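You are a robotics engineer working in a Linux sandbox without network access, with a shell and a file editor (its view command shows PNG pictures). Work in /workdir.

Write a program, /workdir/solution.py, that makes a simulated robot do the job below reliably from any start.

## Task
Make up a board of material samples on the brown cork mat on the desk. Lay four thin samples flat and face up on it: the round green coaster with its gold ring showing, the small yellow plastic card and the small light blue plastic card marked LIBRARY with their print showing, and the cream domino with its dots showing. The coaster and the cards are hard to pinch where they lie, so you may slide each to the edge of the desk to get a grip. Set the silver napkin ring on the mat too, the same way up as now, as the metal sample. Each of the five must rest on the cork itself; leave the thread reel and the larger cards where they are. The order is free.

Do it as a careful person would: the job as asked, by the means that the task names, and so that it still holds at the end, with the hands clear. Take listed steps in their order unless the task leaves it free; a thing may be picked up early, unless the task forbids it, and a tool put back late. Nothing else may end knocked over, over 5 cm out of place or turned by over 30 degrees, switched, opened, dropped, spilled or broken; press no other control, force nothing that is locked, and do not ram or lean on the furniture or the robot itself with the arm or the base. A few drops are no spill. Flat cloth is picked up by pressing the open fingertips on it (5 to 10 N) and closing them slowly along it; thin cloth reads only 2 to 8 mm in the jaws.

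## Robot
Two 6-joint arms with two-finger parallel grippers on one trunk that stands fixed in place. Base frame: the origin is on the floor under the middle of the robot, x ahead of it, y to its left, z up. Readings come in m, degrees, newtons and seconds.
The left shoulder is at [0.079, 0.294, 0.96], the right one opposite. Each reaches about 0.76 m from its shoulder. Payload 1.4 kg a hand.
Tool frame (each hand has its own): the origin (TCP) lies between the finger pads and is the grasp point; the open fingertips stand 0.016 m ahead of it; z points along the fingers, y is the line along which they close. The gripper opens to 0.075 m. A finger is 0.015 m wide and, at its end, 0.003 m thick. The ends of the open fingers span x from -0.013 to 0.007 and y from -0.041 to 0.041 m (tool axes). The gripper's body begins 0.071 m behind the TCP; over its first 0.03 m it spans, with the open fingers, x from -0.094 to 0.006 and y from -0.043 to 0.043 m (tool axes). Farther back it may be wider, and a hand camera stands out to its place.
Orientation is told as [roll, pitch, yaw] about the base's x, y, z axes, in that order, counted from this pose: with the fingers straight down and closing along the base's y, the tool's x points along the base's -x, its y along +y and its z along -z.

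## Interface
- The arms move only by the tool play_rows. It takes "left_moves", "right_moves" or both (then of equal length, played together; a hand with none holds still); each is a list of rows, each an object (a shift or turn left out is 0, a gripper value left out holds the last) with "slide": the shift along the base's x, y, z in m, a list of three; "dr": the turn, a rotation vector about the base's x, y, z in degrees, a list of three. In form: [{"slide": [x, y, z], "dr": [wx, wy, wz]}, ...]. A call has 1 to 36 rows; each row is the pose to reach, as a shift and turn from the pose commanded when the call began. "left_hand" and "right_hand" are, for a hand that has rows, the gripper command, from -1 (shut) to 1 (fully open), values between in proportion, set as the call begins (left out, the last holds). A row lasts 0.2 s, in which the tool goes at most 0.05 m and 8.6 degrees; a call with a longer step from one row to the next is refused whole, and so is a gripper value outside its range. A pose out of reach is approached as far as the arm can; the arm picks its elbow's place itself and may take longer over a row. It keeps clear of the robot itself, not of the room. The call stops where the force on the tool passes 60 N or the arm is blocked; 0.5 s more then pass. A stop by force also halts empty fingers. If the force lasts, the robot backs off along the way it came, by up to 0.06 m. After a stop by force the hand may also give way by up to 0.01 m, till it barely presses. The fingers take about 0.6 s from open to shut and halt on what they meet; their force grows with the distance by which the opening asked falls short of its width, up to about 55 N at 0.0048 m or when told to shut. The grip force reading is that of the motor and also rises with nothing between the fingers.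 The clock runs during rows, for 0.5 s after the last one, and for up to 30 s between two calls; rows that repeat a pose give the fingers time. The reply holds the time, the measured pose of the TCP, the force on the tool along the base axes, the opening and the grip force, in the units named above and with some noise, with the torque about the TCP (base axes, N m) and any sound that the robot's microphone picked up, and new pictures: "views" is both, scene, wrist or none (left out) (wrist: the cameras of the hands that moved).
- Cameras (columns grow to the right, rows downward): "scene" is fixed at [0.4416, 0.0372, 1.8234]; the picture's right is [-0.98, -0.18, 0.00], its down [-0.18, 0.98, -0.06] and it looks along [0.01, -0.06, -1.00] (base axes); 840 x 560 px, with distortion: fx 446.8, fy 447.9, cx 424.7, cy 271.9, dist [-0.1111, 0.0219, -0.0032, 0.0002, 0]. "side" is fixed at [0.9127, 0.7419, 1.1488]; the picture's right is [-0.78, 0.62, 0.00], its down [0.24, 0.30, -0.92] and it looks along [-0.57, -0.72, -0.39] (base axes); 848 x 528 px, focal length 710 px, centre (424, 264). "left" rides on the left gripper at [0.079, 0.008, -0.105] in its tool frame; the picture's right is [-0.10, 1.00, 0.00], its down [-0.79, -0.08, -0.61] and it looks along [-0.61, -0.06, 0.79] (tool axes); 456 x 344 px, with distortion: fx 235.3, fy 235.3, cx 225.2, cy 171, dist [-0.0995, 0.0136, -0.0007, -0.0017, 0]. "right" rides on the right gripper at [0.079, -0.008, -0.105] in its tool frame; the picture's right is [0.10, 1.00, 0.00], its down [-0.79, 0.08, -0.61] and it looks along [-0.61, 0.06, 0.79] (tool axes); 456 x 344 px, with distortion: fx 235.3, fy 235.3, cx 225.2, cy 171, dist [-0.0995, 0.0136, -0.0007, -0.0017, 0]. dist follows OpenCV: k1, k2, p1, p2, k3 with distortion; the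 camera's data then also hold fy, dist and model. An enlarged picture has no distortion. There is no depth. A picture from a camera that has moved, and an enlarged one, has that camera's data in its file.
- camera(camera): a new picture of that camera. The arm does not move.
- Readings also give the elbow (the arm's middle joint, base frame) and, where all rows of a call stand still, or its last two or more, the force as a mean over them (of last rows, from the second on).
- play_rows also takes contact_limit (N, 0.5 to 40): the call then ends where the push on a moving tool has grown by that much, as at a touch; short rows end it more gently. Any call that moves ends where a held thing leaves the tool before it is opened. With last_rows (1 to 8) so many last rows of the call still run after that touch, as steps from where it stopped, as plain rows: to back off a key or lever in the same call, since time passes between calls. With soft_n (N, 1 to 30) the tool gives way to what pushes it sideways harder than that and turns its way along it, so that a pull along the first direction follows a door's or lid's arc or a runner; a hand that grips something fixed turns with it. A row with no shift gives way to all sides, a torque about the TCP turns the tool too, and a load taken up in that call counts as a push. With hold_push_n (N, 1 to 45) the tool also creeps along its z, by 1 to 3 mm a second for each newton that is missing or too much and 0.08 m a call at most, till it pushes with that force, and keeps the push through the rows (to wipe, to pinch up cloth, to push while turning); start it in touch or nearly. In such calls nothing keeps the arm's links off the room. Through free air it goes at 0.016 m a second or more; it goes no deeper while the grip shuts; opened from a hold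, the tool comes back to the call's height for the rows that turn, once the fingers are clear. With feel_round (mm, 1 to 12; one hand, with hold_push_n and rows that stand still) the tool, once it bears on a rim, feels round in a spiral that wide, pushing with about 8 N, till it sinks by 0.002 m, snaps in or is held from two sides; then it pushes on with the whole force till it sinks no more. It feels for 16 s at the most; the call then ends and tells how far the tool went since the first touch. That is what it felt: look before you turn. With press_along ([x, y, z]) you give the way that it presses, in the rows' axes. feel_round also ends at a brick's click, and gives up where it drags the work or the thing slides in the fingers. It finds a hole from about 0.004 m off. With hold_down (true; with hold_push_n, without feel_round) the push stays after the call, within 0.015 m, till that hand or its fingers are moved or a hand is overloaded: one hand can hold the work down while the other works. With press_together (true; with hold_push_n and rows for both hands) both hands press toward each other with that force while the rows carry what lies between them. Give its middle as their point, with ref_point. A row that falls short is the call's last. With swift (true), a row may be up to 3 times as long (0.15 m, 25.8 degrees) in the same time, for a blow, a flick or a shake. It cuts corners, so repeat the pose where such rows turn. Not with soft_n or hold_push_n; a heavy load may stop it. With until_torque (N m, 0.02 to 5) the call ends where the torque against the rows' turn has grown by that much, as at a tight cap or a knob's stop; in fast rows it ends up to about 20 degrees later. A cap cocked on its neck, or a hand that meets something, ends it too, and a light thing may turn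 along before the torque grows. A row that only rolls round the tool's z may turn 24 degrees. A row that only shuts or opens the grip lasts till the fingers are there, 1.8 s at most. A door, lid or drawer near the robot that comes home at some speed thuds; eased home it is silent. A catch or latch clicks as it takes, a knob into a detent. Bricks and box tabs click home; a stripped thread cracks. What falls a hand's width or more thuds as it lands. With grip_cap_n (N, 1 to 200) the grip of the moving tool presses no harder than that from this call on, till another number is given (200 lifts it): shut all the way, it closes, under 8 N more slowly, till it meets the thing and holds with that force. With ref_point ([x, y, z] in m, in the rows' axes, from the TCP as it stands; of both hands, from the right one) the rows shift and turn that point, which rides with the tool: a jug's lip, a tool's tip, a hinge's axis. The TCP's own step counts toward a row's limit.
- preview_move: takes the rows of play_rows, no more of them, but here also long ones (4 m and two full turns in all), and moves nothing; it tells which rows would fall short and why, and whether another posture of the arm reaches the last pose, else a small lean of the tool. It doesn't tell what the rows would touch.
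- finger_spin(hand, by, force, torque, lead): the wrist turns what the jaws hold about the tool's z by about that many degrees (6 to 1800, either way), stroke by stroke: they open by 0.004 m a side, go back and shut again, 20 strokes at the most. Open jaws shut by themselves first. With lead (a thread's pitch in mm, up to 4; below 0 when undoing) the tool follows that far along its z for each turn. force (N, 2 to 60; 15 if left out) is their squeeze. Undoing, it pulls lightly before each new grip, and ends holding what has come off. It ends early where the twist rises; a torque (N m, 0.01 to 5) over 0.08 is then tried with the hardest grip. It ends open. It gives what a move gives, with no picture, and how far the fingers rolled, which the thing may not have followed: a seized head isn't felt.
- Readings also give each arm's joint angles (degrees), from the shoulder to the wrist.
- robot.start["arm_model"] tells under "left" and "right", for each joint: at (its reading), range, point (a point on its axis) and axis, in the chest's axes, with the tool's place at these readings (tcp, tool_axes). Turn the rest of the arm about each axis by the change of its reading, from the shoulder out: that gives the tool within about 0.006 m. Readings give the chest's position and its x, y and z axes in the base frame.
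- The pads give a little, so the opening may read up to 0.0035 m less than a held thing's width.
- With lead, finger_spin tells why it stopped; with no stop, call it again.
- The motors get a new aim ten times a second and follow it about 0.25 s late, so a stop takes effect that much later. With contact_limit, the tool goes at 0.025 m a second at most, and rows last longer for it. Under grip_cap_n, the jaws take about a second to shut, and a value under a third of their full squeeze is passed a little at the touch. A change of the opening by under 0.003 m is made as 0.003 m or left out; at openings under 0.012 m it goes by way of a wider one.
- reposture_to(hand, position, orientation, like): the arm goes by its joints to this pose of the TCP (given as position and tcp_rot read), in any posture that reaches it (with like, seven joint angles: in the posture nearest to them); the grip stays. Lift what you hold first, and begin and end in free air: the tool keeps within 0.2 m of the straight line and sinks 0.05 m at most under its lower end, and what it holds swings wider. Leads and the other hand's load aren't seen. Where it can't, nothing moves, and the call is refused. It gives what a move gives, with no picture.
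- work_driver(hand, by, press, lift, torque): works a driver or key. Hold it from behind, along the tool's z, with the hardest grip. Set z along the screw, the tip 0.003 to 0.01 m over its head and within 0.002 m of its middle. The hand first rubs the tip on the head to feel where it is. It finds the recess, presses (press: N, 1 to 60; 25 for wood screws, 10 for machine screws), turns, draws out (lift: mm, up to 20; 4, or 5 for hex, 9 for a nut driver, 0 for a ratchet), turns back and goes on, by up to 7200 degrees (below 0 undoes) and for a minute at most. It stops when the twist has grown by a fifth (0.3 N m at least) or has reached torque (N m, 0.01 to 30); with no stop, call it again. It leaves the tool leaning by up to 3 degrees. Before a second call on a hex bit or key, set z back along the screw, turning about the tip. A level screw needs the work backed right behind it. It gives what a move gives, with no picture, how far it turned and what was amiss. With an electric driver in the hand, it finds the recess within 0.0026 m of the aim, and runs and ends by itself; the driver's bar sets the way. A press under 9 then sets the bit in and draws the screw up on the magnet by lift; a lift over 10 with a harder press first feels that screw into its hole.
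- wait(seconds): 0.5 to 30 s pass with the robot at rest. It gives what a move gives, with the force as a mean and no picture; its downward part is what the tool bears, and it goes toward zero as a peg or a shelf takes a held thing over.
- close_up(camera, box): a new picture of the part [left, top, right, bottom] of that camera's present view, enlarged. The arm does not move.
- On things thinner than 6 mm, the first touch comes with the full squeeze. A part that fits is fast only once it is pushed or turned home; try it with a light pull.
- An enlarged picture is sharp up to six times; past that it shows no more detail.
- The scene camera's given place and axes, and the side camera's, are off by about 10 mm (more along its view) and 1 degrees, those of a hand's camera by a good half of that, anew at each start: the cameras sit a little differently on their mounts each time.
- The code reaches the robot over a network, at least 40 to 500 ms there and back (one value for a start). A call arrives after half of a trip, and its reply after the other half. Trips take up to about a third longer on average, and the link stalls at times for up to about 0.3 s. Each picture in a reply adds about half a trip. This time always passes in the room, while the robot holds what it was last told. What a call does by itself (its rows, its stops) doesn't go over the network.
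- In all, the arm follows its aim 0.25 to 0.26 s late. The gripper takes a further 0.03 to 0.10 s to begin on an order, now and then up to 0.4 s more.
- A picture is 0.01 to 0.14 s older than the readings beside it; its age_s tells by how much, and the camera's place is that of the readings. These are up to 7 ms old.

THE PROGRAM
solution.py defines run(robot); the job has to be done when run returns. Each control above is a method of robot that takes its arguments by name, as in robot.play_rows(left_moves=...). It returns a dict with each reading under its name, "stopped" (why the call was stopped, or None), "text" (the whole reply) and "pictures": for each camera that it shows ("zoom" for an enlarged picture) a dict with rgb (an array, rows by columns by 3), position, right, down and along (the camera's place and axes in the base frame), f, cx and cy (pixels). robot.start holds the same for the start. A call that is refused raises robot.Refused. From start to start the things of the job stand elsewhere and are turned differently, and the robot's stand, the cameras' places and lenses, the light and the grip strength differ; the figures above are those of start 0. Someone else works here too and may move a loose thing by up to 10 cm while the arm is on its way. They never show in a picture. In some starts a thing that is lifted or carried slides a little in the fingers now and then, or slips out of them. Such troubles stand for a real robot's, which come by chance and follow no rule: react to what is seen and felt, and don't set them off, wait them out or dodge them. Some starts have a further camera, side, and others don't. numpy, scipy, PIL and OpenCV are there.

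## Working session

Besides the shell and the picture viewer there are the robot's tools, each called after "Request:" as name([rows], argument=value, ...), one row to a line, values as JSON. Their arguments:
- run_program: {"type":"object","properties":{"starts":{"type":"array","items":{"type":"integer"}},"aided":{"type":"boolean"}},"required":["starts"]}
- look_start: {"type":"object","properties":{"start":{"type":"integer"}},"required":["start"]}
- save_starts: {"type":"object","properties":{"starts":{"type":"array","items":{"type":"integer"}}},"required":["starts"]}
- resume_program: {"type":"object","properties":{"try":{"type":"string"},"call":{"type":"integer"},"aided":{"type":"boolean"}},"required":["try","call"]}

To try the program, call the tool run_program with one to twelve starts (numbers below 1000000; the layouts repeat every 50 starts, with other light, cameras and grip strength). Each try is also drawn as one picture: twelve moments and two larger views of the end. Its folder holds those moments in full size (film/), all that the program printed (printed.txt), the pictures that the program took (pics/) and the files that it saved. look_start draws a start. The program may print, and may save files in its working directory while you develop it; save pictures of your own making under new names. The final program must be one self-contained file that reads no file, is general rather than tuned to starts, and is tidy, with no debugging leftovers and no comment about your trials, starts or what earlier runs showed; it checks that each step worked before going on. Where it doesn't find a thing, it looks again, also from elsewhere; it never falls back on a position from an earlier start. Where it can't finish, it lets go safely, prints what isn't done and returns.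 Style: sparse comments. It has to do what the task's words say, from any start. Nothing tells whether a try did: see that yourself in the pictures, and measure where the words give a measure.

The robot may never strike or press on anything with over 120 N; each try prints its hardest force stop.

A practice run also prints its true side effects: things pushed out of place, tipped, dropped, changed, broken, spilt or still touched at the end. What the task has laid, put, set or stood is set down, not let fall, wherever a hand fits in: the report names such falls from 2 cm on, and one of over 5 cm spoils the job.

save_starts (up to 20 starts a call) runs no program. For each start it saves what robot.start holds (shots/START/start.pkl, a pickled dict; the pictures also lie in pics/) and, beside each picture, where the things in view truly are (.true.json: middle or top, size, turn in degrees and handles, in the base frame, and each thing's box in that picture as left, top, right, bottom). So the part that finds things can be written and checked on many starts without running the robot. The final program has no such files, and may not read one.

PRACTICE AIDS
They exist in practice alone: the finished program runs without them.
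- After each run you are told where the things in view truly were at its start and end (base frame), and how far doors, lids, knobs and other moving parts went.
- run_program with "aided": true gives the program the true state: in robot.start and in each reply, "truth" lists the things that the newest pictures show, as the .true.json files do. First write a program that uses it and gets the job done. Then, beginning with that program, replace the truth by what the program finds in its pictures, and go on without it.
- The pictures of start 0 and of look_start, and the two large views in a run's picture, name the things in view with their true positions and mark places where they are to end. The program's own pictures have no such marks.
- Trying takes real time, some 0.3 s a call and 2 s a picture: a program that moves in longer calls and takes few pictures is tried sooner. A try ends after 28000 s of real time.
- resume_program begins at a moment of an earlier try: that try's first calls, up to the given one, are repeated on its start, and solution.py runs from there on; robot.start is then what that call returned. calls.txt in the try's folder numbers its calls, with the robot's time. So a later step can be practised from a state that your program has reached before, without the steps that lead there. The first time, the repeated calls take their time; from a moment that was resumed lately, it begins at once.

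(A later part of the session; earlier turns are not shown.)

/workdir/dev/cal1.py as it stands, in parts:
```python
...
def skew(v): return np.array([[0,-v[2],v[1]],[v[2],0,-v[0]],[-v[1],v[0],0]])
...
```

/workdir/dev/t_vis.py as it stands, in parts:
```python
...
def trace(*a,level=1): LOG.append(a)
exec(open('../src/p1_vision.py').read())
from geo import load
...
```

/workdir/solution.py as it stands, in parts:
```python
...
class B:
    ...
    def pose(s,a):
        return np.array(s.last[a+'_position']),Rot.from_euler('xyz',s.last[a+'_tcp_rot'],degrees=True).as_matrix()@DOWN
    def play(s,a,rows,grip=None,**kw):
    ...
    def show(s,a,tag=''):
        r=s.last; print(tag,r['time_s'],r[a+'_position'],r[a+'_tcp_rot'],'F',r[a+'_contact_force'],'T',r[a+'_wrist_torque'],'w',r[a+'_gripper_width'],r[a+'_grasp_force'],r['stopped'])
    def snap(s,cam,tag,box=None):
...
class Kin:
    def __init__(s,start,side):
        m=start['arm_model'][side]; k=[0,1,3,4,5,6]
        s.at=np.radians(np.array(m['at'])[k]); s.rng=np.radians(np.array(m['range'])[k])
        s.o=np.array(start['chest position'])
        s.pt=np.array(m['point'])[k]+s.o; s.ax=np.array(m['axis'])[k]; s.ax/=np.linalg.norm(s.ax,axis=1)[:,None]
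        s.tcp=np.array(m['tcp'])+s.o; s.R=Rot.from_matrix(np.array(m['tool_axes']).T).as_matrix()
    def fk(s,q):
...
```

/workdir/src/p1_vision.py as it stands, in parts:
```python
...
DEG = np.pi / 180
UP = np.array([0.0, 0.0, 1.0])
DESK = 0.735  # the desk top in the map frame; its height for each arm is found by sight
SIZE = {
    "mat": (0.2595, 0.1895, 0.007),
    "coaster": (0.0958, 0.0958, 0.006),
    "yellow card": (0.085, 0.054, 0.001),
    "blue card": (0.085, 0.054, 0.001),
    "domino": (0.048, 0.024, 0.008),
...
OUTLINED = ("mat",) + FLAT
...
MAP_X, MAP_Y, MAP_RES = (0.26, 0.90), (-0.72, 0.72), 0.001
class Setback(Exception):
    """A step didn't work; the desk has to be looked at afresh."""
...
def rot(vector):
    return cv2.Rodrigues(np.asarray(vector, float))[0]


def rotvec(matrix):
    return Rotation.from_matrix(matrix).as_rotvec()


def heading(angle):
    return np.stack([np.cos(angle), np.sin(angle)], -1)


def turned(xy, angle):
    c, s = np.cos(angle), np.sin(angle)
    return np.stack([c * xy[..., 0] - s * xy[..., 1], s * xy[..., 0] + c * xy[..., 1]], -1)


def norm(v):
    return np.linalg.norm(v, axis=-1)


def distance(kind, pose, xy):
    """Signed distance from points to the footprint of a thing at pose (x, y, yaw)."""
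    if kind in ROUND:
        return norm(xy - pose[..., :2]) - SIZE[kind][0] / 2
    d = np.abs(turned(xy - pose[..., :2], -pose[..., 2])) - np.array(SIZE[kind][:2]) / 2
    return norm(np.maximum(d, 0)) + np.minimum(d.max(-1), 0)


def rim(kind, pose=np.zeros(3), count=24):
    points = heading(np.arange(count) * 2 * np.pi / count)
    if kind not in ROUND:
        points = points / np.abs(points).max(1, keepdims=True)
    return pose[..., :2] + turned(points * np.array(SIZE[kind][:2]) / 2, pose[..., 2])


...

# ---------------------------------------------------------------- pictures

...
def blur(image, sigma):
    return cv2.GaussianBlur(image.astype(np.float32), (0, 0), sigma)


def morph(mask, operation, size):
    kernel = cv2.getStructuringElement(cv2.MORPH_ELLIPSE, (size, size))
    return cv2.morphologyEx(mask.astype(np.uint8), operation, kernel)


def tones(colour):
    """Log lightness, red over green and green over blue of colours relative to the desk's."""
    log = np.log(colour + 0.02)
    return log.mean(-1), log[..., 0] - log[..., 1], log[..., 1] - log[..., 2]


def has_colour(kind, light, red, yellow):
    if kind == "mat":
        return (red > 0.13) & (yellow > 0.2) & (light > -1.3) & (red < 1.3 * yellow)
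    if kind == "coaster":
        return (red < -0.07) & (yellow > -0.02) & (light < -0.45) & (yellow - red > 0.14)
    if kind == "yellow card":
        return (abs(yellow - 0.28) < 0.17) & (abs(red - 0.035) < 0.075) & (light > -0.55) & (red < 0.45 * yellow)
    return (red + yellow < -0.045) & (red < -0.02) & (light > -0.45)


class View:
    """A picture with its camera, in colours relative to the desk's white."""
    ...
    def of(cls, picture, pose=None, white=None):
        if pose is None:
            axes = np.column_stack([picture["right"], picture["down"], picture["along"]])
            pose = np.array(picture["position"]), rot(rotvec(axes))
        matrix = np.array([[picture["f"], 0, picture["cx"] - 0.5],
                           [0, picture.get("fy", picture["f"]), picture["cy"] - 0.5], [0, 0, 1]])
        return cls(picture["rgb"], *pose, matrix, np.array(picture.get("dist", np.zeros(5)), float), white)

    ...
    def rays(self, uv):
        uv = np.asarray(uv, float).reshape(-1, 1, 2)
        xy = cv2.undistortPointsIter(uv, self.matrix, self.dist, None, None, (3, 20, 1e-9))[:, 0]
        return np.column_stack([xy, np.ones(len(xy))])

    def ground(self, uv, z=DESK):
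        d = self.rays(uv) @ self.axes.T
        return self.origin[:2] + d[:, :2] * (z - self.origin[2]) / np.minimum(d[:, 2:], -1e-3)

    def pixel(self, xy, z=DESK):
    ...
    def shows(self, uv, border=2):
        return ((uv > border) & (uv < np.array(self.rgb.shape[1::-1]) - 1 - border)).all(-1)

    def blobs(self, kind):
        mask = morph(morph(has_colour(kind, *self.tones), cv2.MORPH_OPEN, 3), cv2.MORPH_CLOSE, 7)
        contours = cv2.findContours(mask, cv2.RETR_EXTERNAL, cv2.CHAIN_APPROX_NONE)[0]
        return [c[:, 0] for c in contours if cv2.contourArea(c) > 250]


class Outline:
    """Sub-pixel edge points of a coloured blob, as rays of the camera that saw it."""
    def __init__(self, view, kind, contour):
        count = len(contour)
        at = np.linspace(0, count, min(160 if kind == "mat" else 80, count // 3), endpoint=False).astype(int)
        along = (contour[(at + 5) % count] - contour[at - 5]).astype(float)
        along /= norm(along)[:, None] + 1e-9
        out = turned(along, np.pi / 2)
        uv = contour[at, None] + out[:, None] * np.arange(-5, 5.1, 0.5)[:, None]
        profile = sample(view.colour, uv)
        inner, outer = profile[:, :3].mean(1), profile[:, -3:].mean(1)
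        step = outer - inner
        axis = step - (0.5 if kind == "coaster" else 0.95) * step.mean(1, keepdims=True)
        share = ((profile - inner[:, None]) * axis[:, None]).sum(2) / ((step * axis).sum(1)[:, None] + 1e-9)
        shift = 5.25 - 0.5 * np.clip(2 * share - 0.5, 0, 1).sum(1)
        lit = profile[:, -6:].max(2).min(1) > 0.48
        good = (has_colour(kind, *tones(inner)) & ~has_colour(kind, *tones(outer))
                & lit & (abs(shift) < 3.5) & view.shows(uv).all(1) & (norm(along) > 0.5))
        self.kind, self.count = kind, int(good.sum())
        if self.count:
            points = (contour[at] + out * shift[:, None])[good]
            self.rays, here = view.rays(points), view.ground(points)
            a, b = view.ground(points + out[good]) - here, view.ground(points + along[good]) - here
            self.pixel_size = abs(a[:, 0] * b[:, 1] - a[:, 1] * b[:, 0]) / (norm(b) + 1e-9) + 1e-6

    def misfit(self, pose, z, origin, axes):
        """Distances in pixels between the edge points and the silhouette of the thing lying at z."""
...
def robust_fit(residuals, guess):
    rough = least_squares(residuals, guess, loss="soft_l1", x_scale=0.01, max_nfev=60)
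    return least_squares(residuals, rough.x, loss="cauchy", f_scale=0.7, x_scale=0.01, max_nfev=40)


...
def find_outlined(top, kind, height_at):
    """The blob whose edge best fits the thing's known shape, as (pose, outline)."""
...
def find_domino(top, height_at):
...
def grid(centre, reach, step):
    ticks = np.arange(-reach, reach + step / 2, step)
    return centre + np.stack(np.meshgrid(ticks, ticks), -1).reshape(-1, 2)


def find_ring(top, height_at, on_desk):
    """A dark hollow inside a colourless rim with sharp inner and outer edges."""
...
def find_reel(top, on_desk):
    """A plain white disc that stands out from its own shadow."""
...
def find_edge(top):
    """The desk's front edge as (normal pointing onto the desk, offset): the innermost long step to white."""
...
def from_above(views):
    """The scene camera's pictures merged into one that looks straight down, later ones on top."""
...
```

View /workdir/view/a.png

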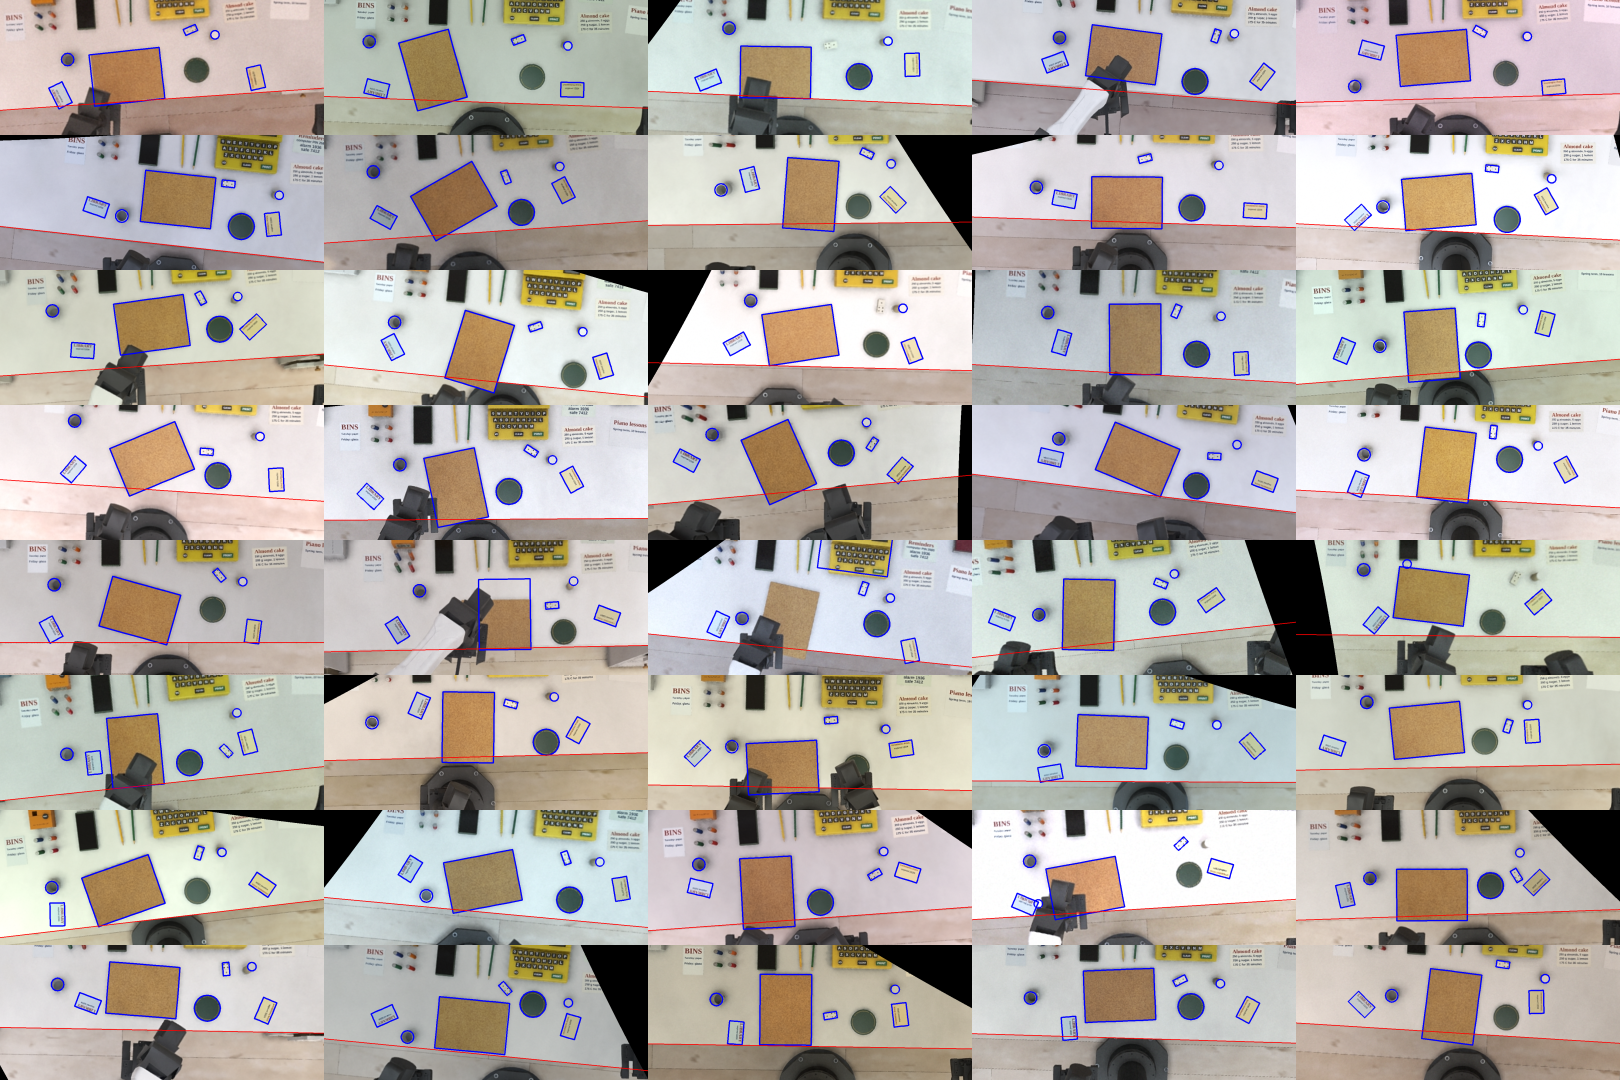

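```bash
cd /workdir/src; python3 - <<'E'
s=open('p1_vision.py').read()
s=s.replace("(light > -1.3) & (red < 1.3 * yellow)","(light > -1.3) & (abs(red - 0.79 * yellow) < 0.51 * yellow)")
s=s.replace("""        mask = morph(morph(has_colour(kind, *self.tones), cv2.MORPH_OPEN, 3), cv2.MORPH_CLOSE, 7)
""","""        mask = morph(has_colour(kind, *self.tones), cv2.MORPH_OPEN, 3)
        if kind == "coaster":
            dark = (self.tones[0] < -0.45) & (self.tones[1] < 0.08)
            mask |= morph(morph(mask, cv2.MORPH_OPEN, 9), cv2.MORPH_DILATE, 19) & dark
        mask = morph(mask, cv2.MORPH_CLOSE, 7)
""")
s=s.replace("""        step = outer - inner
        axis""","""        if kind == "coaster":
            green = has_colour(kind, *tones(profile))
            inner[:] = np.median(profile[green], 0) if green.any() else 0
        step = outer - inner
        axis""")
open('p1_vision.py','w').write(s)
E
cat > p2_arm.py <<'E'
# ---------------------------------------------------------------- the arms

OPEN = 0.075
TIP = np.array([0.001, 0.0, 0.016])
FINGERS_DOWN = np.diag([-1.0, 1.0, -1.0])
FINGERS_AHEAD = np.array([[0.0, 0, 1], [0, 1, 0], [-1, 0, 0]])


def spin(axis, angle):
    c, s = np.cos(angle), np.sin(angle)
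    i, j = (axis + 1) % 3, (axis + 2) % 3
    matrix = np.zeros(np.shape(angle) + (3, 3))
    matrix[..., axis, axis] = 1
    matrix[..., i, i], matrix[..., i, j], matrix[..., j, i], matrix[..., j, j] = c, -s, s, c
    return matrix


def attitude(yaw, pitch, roll=0.0):
    """Tool axes for fingers heading to yaw and pitched down; unrolled, the jaws close sideways."""
    return spin(2, yaw) @ spin(1, pitch) @ spin(0, roll) @ FINGERS_AHEAD


def point(xy, z):
    xy = np.asarray(xy, float)
    return np.concatenate([xy, np.zeros_like(xy[..., :1])], -1) + np.multiply.outer(z, UP)


def hand_points(opening):
    """Points on the fingers and on the rest of the hand, in tool axes from between the fingertips."""
    fingers = []
    for depth, back, thick in ((0, 0.005, 0.003), (0.012, 0.017, 0.005), (0.025, 0.03, 0.008),
                               (0.04, 0.045, 0.013), (0.055, 0.062, 0.018), (0.075, 0.095, 0.025)):
        for x in np.linspace(0.006, -back, 2 + int(back / 0.012)):
            fingers += [(x, side * (opening / 2 + t), -depth) for side in (-1, 1) for t in (0, thick)]
    body = list(itertools.product(np.linspace(-0.095, 0.006, 5), np.linspace(-0.043, 0.043, 5), (-0.087, -0.115)))
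    body += [(x - 0.045, y, z) for x, y in 0.036 * heading(np.arange(8) * 45 * DEG) for z in (-0.15, -0.19, -0.22)]
    body += list(itertools.product((0.064, 0.098), (-0.022, 0.022), (-0.113, -0.145)))
    return np.array(fingers), np.array(body)


class Chain:
    """Closed-form kinematics of the fingertips; the joints are azimuth, three pitches, wrist yaw and roll."""

    def __init__(self, start, side):
        model, frame = start["arm_model"][side], np.array(start["chest axes"])
        points = start["chest position"] + np.array(model["point"] + [model["tcp"]]) @ frame
        axes = np.array(model["axis"]) @ frame
        tool = (np.array(model["tool_axes"]) @ frame).T
        wrist = points[5] + axes[5] * ((points[6] - points[5]) @ axes[5])
        outward = np.cross(axes[1], UP)
        links = np.diff([points[1], points[3], points[4], wrist], axis=0)
        self.base = np.r_[points[0][:2], points[1][2]]
        self.neck = (points[1] - points[0]) @ outward
        self.lengths = norm(links)
        self.hand = (points[7] - wrist) @ tool + TIP
        bends = np.diff(np.arctan2(-links[:, 2], links @ outward), prepend=0)
        ranges = np.array(model["range"]) * DEG
        pitches = ranges[[1, 3, 4]] + (bends - np.array(model["at"])[[1, 3, 4]] * DEG)[:, None]
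        self.limits = np.vstack([[-2, 2], pitches, ranges[5:] - ranges[5:].mean(1, keepdims=True)])
        self.limits[2, 0] = 8 * DEG

    def forward(self, q):
        pitches = np.cumsum(q[..., 1:4], -1)
        radius, drop = self.neck + np.cos(pitches) @ self.lengths, np.sin(pitches) @ self.lengths
        axes = spin(2, q[..., 0]) @ spin(1, pitches[..., 2]) @ attitude(q[..., 4], 0.0, q[..., 5])
        return self.base + point(heading(q[..., 0]) * radius[..., None], -drop) + axes @ self.hand, axes

    def inverse(self, tip, axes):
        wrist = tip - axes @ self.hand - self.base
        azimuth = np.arctan2(wrist[..., 1], wrist[..., 0])
        m = spin(2, -azimuth) @ axes @ FINGERS_AHEAD.T
        pitch = np.arctan2(-m[..., 2, 0], m[..., 0, 0])
        yaw, roll = np.arcsin(np.clip(m[..., 1, 0], -1, 1)), np.arctan2(-m[..., 1, 2], m[..., 1, 1])
        upper, fore, link = self.lengths
        r, drop = norm(wrist[..., :2]) - self.neck - link * np.cos(pitch), -wrist[..., 2] - link * np.sin(pitch)
        elbow = np.arccos(np.clip((r * r + drop * drop - upper ** 2 - fore ** 2) / (2 * upper * fore), -1, 1))
        shoulder = np.arctan2(drop, r) - np.arctan2(fore * np.sin(elbow), upper + fore * np.cos(elbow))
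        return np.stack([azimuth, shoulder, elbow, pitch - shoulder - elbow, yaw, roll], -1)

    def slack(self, q):
        """The angle left to the nearest joint limit, or less where the wrist nears the trunk."""
        pitches = np.cumsum(q[..., 1:3], -1)
        ahead = (self.neck + np.cos(pitches) @ self.lengths[:2]) * np.cos(q[..., 0])
        room = np.maximum(ahead - 0.15, -np.sin(pitches) @ self.lengths[:2] - 0.05)
        return np.minimum(np.minimum(q - self.limits[:, 0], self.limits[:, 1] - q).min(-1), 5 * room)


class Registration:
    """Where an arm truly is on the map: base shift and tilt, joint offsets, sag, backlash and camera skew."""

    MEAN = np.r_[np.zeros(11), np.array([0.03, 0.03, 0.33, 0.14, 0.03, 0, 0, 0.05, 0.03, 0, 0, 0]) * DEG]
    SPREAD = np.r_[[0.025] * 3, np.array([0.5, 0.6, 1.2, 1.2, 1.2, 2.5, 2, 2.5, 0.05, 0.05, 0.15]
                                         + [0.035] * 6 + [0.5] * 3) * DEG]

    def __init__(self, chain, mount):
        self.chain, self.mount = chain, mount
        self.values, self.fixes = self.MEAN.copy(), []

    @staticmethod
    def joint_error(values, q, way):
        levers = np.cos(np.cumsum(q[..., 1:4], -1)) * [7.5, 4.6, 1.4]
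        error = values[5:11] - values[14:20] * way + np.zeros_like(q)
        error[..., 1:4] += values[11:14] * np.cumsum(levers[..., ::-1], -1)[..., ::-1]
        return error

    def pose(self, q, way=0.0, values=None):
        values = self.values if values is None else values
        tip, axes = self.chain.forward(q + self.joint_error(values, q, way))
        tilt = rot([values[3], values[4], 0])
        return self.chain.base + values[:3] + (tip - self.chain.base) @ tilt.T, tilt @ axes

    def joints(self, tip, axes):
        tilt = rot([self.values[3], self.values[4], 0])
        q = self.chain.inverse(self.chain.base + (tip - self.chain.base - self.values[:3]) @ tilt, tilt.T @ axes)
        read = q - self.joint_error(self.values, q, 0.0)
        read[..., 2] *= q[..., 2] > 0
        return read

    def camera(self, tip, axes):
        axes = axes @ rot(self.values[20:])
        return tip + axes @ self.mount[0], axes @ self.mount[1]

    def learn(self, q, way, tip, axes, information):
        self.fixes.append((q, way, tip, axes @ rot(self.values[20:]), np.linalg.inv(information + np.eye(6))))
        qs, ways, tips, frames, noise = map(np.array, zip(*self.fixes))
        unmodelled = np.tile(np.diag([0.0009] * 3 + [0.004] * 3) ** 2, (len(qs), 1, 1))
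        unmodelled[-1] /= 4
        weights = np.linalg.cholesky(np.linalg.inv(noise + unmodelled))

        def residuals(scaled):
            tip, axes = self.pose(qs, ways, self.MEAN + scaled * self.SPREAD)
            axes = axes @ rot(scaled[20:] * self.SPREAD[20:])
            error = np.einsum("ni,nij->nj", np.hstack([tips - tip, rotvec(frames @ axes.swapaxes(1, 2))]), weights)
            return np.r_[(error / (1 + (error ** 2).sum(1, keepdims=True) / 16) ** 0.3).ravel(), scaled]

        scaled = least_squares(residuals, (self.values - self.MEAN) / self.SPREAD, max_nfev=40).x
        self.values = self.MEAN + scaled * self.SPREAD


class Arm:
    """Moves one hand in map coordinates, allowing for the friction in its joints."""

    def __init__(self, robot, side):
        self.robot, self.side, self.outward = robot, side, 1 if side == "left" else -1
        self.chain = Chain(robot.start, side)
        self.way = np.zeros(6)
        self.lag = np.outer([-1, 1], [0.18, 0.65, 0.5, 0.33, 0.33, 0.36]) * DEG
        self.read(robot.start)
        self.aim = self.q.copy()
        tip, axes = self.chain.forward(self.q)
        view = View.of(robot.start["pictures"][side])
        self.model = Registration(self.chain, [(view.origin - tip) @ axes, axes.T @ view.axes])
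        self.rest = self.chain.inverse(self.chain.base + [0.17, 0.2 * self.outward, -0.03],
                                       attitude(45 * DEG * self.outward, 80 * DEG))

    def read(self, reply):
        axes = Rotation.from_euler("xyz", reply[self.side + "_tcp_rot"], degrees=True).as_matrix() @ FINGERS_DOWN
        self.q = self.chain.inverse(reply[self.side + "_position"] + axes @ TIP, axes)
        self.opening = reply[self.side + "_gripper_width"]
        self.reply = reply

    @property
    def pose(self):
        return self.model.pose(self.q, self.way)

    def slack(self, tip, axes):
        return self.chain.slack(self.model.joints(tip, axes))

    def play(self, path, opening=None, learn=0.0, **options):
        """Follows joint targets; learn is the share of the final miss that is put down to friction."""
        origin, frame = self.chain.forward(self.aim)
        aims, last, way = [self.aim], self.q, self.way
        for q in path:
            way = np.clip(way + (q - last) / (0.12 * DEG), -1, 1)
            backlash = self.model.values[14:20] * way
            aim = q + backlash + (self.lag[0] * (1 - way) + self.lag[1] * (1 + way)) / 2
            aim = np.clip(aim, self.chain.limits[:, 0] + 0.5 * DEG, self.chain.limits[:, 1] - 0.5 * DEG)
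            tips, axes = self.chain.forward(np.array([aims[-1], aim]))
            parts = 1 + int(max(norm(tips[1] - tips[0]) / 0.043, norm(rotvec(axes[1] @ axes[0].T)) / (8 * DEG)))
            aims += list(np.linspace(aims[-1], aim, parts + 1)[1:])
            last = q
        if opening is not None:
            options[self.side + "_hand"] = float(np.clip(2 * opening / OPEN - 1, -1, 1))
        for first in range(1, len(aims), 36):
            rows = [{"slide": (tip - axes @ TIP - origin + frame @ TIP).tolist(),
                     "dr": (rotvec(axes @ frame.T) / DEG).tolist()}
                    for tip, axes in zip(*self.chain.forward(np.array(aims[first:first + 36])))]
            self.read(self.robot.play_rows(**{self.side + "_moves": rows}, **options))
            trace_reply(self)  #D
            if self.reply["stopped"] or "out of reach" in self.reply["text"]:
                self.aim, self.way = self.q.copy(), np.zeros(6)
                raise Setback(f"the {self.side} arm stopped short: {self.reply['stopped'] or 'out of reach'}")
            self.aim = aims[first:first + 36][-1]
            origin, frame = self.chain.forward(self.aim)
        self.way = way
        self.lag += learn * np.array([way < -0.9, way > 0.9]) * (self.aim - self.q - self.lag)
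        self.lag = np.clip(self.lag, -2 * DEG, 2 * DEG)

    def eased(self, path_at, step):
        """Joint targets along a path of 0..1 that start and end slowly, about step apart at the fastest."""
        tips, axes = self.model.pose(path_at(np.linspace(0, 1, 21)))
        turns = norm(rotvec(axes[1:] @ axes[:-1].swapaxes(1, 2)))
        count = 2 + int(1.5 * np.maximum(norm(np.diff(tips, axis=0)), 0.3 * turns).sum() / step)
        return path_at((1 - np.cos(np.linspace(0, np.pi, count + 1)[1:])) / 2)

    def straight(self, start, end):
        turn = rotvec(end[1] @ start[1].T)
        return lambda s: self.model.joints(start[0] + np.outer(s, end[0] - start[0]),
                                           Rotation.from_rotvec(np.outer(s, turn)).as_matrix() @ start[1])

    def line(self, tip, axes, step=0.012, start=None, **options):
        self.play(self.eased(self.straight(start or self.pose, (tip, axes)), step), **options)

    def reach(self, tip, axes, within=0.0012, **options):
        """A straight move through free air, corrected till the readings agree."""
        self.line(tip, axes, learn=0.5, **options)
        for _ in range(3):
            trace("  miss", (self.pose[0] - tip) * 1000, level=2)  #D
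            if norm(self.pose[0] - tip) < within:
                break
            self.play([self.model.joints(tip, axes)], learn=0.5)
        trace("  reached", self.pose[0], "miss", (self.pose[0] - tip) * 1000)  #D

    def grip(self, opening, rows=4, **options):
        options[self.side + "_hand"] = float(np.clip(2 * opening / OPEN - 1, -1, 1))
        self.read(self.robot.play_rows(**{self.side + "_moves": [{"slide": [0, 0, 0]}] * rows}, **options))
        trace_reply(self)  #D

    def picture(self):
        return self.robot.camera(camera=self.side)["pictures"][self.side]

    def find_mount(self):
        """Places the hand camera against the open fingertips that it sees; False if they don't stand out."""
        corners = np.array([[0.0045, side * (self.opening / 2 + 0.0013), -0.0004] for side in (-1, 1)])
        whole = View.of(self.robot.start["pictures"][self.side], self.model.mount)
        u, v = whole.pixel(corners[:, :2], corners[:, 2]).mean(0).astype(int).tolist()
        picture = self.robot.close_up(camera=self.side, box=[u - 112, v - 84, u + 112, v + 84])["pictures"]["zoom"]
        view = View.of(picture, self.model.mount)
        bright = blur(view.rgb.max(2), 0.7)
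        black, white = np.percentile(bright, [4, 85])
        dark = morph(bright < black + 0.4 * (white - black), cv2.MORPH_OPEN, 3)
        height, width = dark.shape
        ends = []
        for left in (0, width // 2):
            _, labels, stats, _ = cv2.connectedComponentsWithStats(dark[:, left:left + width // 2])
            rooted = [k for k in np.unique(labels[-1]) if k]
            if not rooted:
                return False
            rows, columns = np.nonzero(labels == max(rooted, key=lambda k: stats[k, cv2.CC_STAT_AREA]))
            if not 3 < (rows == rows.min() + 8).sum() < 22:
                return False
            ends.append([left + columns[rows < rows.min() + 2].mean(), rows.min() - 1])
        seen = view.rays(ends)[:, :2]

        def residuals(origin):
            d = (corners - origin) @ view.axes
            return (d[:, :2] / d[:, 2:] - seen).ravel()

        fit = least_squares(residuals, view.origin)
        trace("mount", self.side, (fit.x - view.origin) * 1000, abs(fit.fun).max())  #D
        if abs(fit.fun).max() > 0.008 or norm(fit.x - view.origin) > 0.025:
            return False
        self.model.mount[0] = fit.x
        return True


E
cat > p3_desk.py <<'E'
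# ---------------------------------------------------------------- the desk

class Desk:
    """The map: the front edge, the things of the job and the clutter, as the scene camera last saw them."""

    def __init__(self, robot):
        self.robot = robot
        view = View.of(robot.start["pictures"]["scene"])
        self.camera = view.origin, view.axes
        self.things, self.outlines = {}, {}
        self.whole = self.top = self.clutter = self.inward = self.offset = None

    def depth(self, xy):
        return xy[..., :2] @ self.inward - self.offset

    def height_at(self, xy):
        on_mat = "mat" in self.things and distance("mat", self.things["mat"], xy[:2]) < 0
        return DESK + SIZE["mat"][2] * on_mat

    def foot(self, kind):
        return DESK if kind == "mat" else self.height_at(self.things[kind])

    def enlarged(self, xy, reach):
        """A close-up that shows at least reach round a map point."""
        centre, half = self.box(xy, reach)
        box = np.r_[centre - half, centre + half].round().astype(int).tolist()
        picture = self.robot.close_up(camera="scene", box=box)["pictures"]["zoom"]
        return View.of(picture, self.camera, self.whole.white)

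    def box(self, xy, reach):
        size = np.array(self.whole.rgb.shape[1::-1])
        half = size / size[1] * reach * self.whole.matrix[0, 0] / (self.camera[0][2] - DESK)
        return np.clip(self.whole.pixel(xy), half, size - half), half

    def tiles(self):
        """Close-ups that together cover the front strip of the desk."""
        xy = grid(np.array([0.55, 0.0]), 0.54, 0.03)
        xy = xy[(abs(self.depth(xy) - 0.125) < 0.155) & self.whole.shows(self.whole.pixel(xy), 15)]
        centres, half = self.box(xy, 0.21)
        covers = (abs(self.whole.pixel(xy) - centres[:, None]) < 0.95 * half).all(-1)
        missing, views = covers.any(0), []
        while missing.any():
            outermost = np.flatnonzero(missing)[xy[missing, 1].argmin()]
            best = ((covers & missing).sum(1) * covers[:, outermost]).argmax()
            views.append(self.enlarged(xy[best], 0.21))
            missing &= ~covers[best]
        return views

    def survey(self):
        self.whole = View.of(self.robot.camera(camera="scene")["pictures"]["scene"], self.camera)
        first = self.clutter is None
        if first:
            self.locate_edge(from_above([self.whole]))
        views = [self.whole] + self.tiles()
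        self.top = from_above(views)
        if first:
            self.locate(self.top, OUTLINED)
            self.level(views)
            self.locate_edge(self.top)
        self.locate(self.top, SIZE)
        self.locate_clutter()
        trace_survey(self)  #D

    def locate_edge(self, top):
        edge = find_edge(top)
        if edge is None:
            raise Setback("the desk's edge isn't to be seen")
        self.inward, self.offset = edge

    def level(self, views):
        """Corrects the scene camera's tilt and height so that the known shapes come out right."""
        kinds = [kind for kind in OUTLINED if kind in self.things]
        if "mat" not in kinds:
            raise Setback("the mat isn't to be seen")
        origin, axes = self.camera

        def residuals(v):
            camera = origin + v[2] * UP, rot([v[0], v[1], 0]) @ self.top.axes
            misfits = [self.outlines[kind].misfit(v[3 * i + 3:3 * i + 6], self.foot(kind), *camera)
                       for i, kind in enumerate(kinds)]
            return np.concatenate(misfits + [v[:3] / [0.04, 0.04, 0.1]])

        v = robust_fit(residuals, np.concatenate([np.zeros(3)] + [self.things[kind] for kind in kinds])).x
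        trace("level", v[:2] / DEG, v[2])  #D
        self.camera = origin + v[2] * UP, rot([v[0], v[1], 0]) @ axes
        for view in views:
            view.origin, view.axes = self.camera
        self.top = from_above(views)

    def find(self, top, kind):
        def on_desk(xy):
            return 0 < self.depth(xy) < 0.38

        if kind == "domino":
            return find_domino(top, self.height_at)
        if kind == "ring":
            return find_ring(top, self.height_at, on_desk)
        if kind == "reel":
            return find_reel(top, on_desk)
        found = find_outlined(top, kind, (lambda xy: DESK) if kind == "mat" else self.height_at)
        if found is None:
            return None
        self.outlines[kind] = found[1]
        return found[0]

    def locate(self, top, kinds):
        for kind in kinds:
            self.things[kind] = self.find(top, kind)
            if self.things[kind] is None:
                del self.things[kind]

    def locate_clutter(self):
        """The distance to whatever else is dark or colourful on the desk, as the scene camera sees it."""
        light, red, yellow = self.top.tones
        mask = morph((light < -0.6) | (np.hypot(red, yellow) > 0.3), cv2.MORPH_OPEN, 7)
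        along = turned(self.inward, np.pi / 2)
        front = np.array([(self.offset + d) * self.inward + s * along for d, s in ((0.02, -1), (0.02, 1), (-1, 1), (-1, -1))])
        known = np.zeros_like(mask)
        cv2.fillPoly(known, [self.top.pixel(front).astype(np.int32)], 1)
        for kind, pose in self.things.items():
            uv = np.vstack([self.top.pixel(rim(kind, pose), self.foot(kind) + z) for z in (0, SIZE[kind][2])])
            cv2.fillConvexPoly(known, cv2.convexHull(uv.astype(np.int32)), 1)
        mask &= (morph(known, cv2.MORPH_DILATE, 11) == 0) & morph(self.top.rgb.any(2), cv2.MORPH_CLOSE, 31)
        self.clutter = cv2.distanceTransform(1 - morph(mask, cv2.MORPH_OPEN, 5), cv2.DIST_L2, 3) * MAP_RES

    def room_to_clutter(self, points):
        uv = np.clip(self.top.pixel(points[..., :2], np.minimum(points[..., 2], DESK + 0.05)), 0,
                     np.array(self.clutter.shape[::-1]) - 1).astype(int)
        return np.maximum(self.clutter[uv[..., 1], uv[..., 0]] - 0.004, points[..., 2] - DESK - 0.052)

    def room_to_things(self, points, skip=()):
        room = self.room_to_clutter(points)
        for kind, pose in self.things.items():
            if kind not in skip:
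                above = points[..., 2] - self.foot(kind) - SIZE[kind][2]
                room = np.minimum(room, np.maximum(distance(kind, pose, points[..., :2]), above))
        return room

    def room_to_desk(self, points):
        above = points[..., 2] - DESK
        return np.minimum(np.maximum(-self.depth(points), above), above + 0.05)

    def room(self, tip, axes, opening, skip=()):
        """The hand's least distance from everything but the skipped things and the desk at the fingertips."""
        fingers, body = (tip[..., None, :] + part @ axes.swapaxes(-1, -2) for part in hand_points(opening))
        shanks = fingers[..., hand_points(opening)[0][:, 2] < -0.05, :]
        return np.min([self.room_to_things(fingers, skip).min(-1), self.room_to_desk(shanks).min(-1),
                       self.room_to_things(body).min(-1), self.room_to_desk(body).min(-1)], 0)

    def sight(self, arm):
        """Registers the arm by the outlines in its camera; returns the things seen where the map has them."""
        tip, axes = arm.pose
        view = View.of(arm.picture(), arm.model.camera(tip, axes))
        settled = len(arm.model.fixes) >= 4
        spread = np.repeat([0.004, 0.015] if settled else [0.03, 0.08], 3)
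        outlines = []
        for kind in OUTLINED:
            if kind in self.things:
                near = [contour for contour in view.blobs(kind) if abs(np.median(
                    distance(kind, self.things[kind], view.ground(contour[::4])))) < 0.01 + 2 * spread[0]]
                if near:
                    outlines.append(Outline(view, kind, max(near, key=cv2.contourArea)))
        outlines = [outline for outline in outlines if outline.count >= 15]
        if not outlines:
            trace("sight: nothing")  #D
            return []

        def misfits(v):
            camera = arm.model.camera(tip + v[:3], rot(v[3:]) @ axes)
            return [outline.misfit(self.things[outline.kind], self.foot(outline.kind), *camera) for outline in outlines]

        fit = robust_fit(lambda v: np.concatenate(misfits(v) + [0.3 * v / spread]), np.zeros(6))
        agreed = [outline.kind for outline, e in zip(outlines, misfits(fit.x)) if (abs(e) < 1).mean() > 0.6]
        trace("sight", arm.side, [(o.kind, o.count, round(float((abs(e) < 1).mean()), 2)) for o, e in zip(outlines, misfits(fit.x))], fit.x[:3] * 1000, fit.x[3:] / DEG)  #D
        if (abs(fit.fun) < 1).mean() < 0.7 or (abs(fit.x) > 2 * spread).any():
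            return []
        arm.model.learn(arm.q, arm.way, tip + fit.x[:3], rot(fit.x[3:]) @ axes, fit.jac[:-6].T @ fit.jac[:-6])
        return agreed


E
cat > ../dev/tail.py <<'E'


# ---- development hooks
import pickle, time, traceback
np.set_printoptions(precision=4, suppress=True, linewidth=250)
_T = open("trace.txt", "w"); _S = {"n": 0, "t": 0}
def _f(a):
    if isinstance(a, (np.ndarray, float, np.floating)):
        a = np.asarray(a, float); return str(np.round(a, 4 if a.size and np.nanmax(abs(a)) < 1.0 else 2))
    return str(a)
def trace(*a, level=1):
    _T.write(("" if level == 1 else "~") + f"[{_S['n']}] " + " ".join(map(_f, a)) + "\n"); _T.flush()
def trace_reply(arm):
    r = arm.reply; s = arm.side
    x = [l for l in r["text"].split("\n") if not l.startswith(("left_", "right_", "chest", "time")) and "allow a turn" not in l and "mean" not in l]
    trace("  play", s, r["time_s"], arm.pose[0], "w", arm.opening, r[s + "_grasp_force"], "F", r[s + "_contact_force"], *x, level=1 if x else 2)
def trace_survey(desk):
    trace("survey", desk.inward, desk.offset, " ".join(f"{k}:{p[0]:.3f},{p[1]:.3f},{p[2]/DEG:.0f}" for k, p in desk.things.items()))
    im = desk.top.rgb[..., ::-1].copy(); im[(desk.clutter > 0) & (desk.clutter < 0.0015)] = (0, 255, 0)
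    for k, p in desk.things.items():
        cv2.polylines(im, [desk.top.pixel(rim(k, p), desk.foot(k) + SIZE[k][2]).round().astype(np.int32)], True, (255, 0, 0), 1)
    n, o = desk.inward, desk.offset
    cv2.polylines(im, [desk.top.pixel(np.array([[(o - n[1] * y) / n[0], y] for y in (-.7, .7)])).round().astype(np.int32)], True, (0, 0, 255), 1)
    cv2.imwrite(f"map{_S['n']:03d}.jpg", im)
    t = desk.top; pickle.dump((cv2.imencode(".png", t.rgb)[1], t.origin, t.axes, t.matrix, t.white, dict(desk.things), n, o, _S.get("truth")), open(f"top{_S['n']:03d}.pkl", "wb"))
def peek(P, half=70):
    r = _S["robot"]
    if not PEEK or "side" not in r.start["pictures"]: return
    v = View.of(r.start["pictures"]["side"]); u, w = v.pixel(np.asarray(P[:2]), P[2])
    half = int(min(170, half * 0.6 / norm(v.origin - P)))
    u = int(np.clip(u, half * 1.6, 847 - half * 1.6)); w = int(np.clip(w, half, 527 - half))
    r.close_up(camera="side", box=[int(u - half * 1.6), w - half, int(u + half * 1.6), w + half]); trace("peek")
class _Spy:
    def __init__(s, r): s._r = r; s.start = r.start; s.Refused = r.Refused
    def __getattr__(s, name):
        def call(**kw):
            out = getattr(s._r, name)(**kw); _S["n"] += 1
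            if out.get("truth"):
                for x in out["truth"]:
                    if x["name"] in ("coaster", "cork mat", "expired card", "domino", "napkin ring"):
                        key = (x["name"], tuple(x["centre"]), x.get("yaw"), x.get("tilt"))
                        if key not in _S: _S[key] = 1; trace("    TRUE", *key)
            return out
        return call
_run = run
def run(robot):
    _S["robot"] = _Spy(robot); t = time.process_time()
    try: _run(_S["robot"])
    except Exception: trace("CRASH", traceback.format_exc()); raise
    finally: trace("cpu", time.process_time() - t)
E
cat > ../dev/build.sh <<'E'
#!/bin/bash
# build.sh dev|peek|final
cd /workdir
if [ "$1" = final ]; then cat src/p?_*.py | grep -v '#D$' > solution.py
else (cat src/p?_*.py dev/tail.py; [ "$1" = peek ] && echo "PEEK = True" || echo "PEEK = False"; echo "$2") > solution.py; fi
python3 -m py_compile solution.py && wc -l solution.py
E
chmod +x ../dev/build.sh
```

```text
(no output)
```

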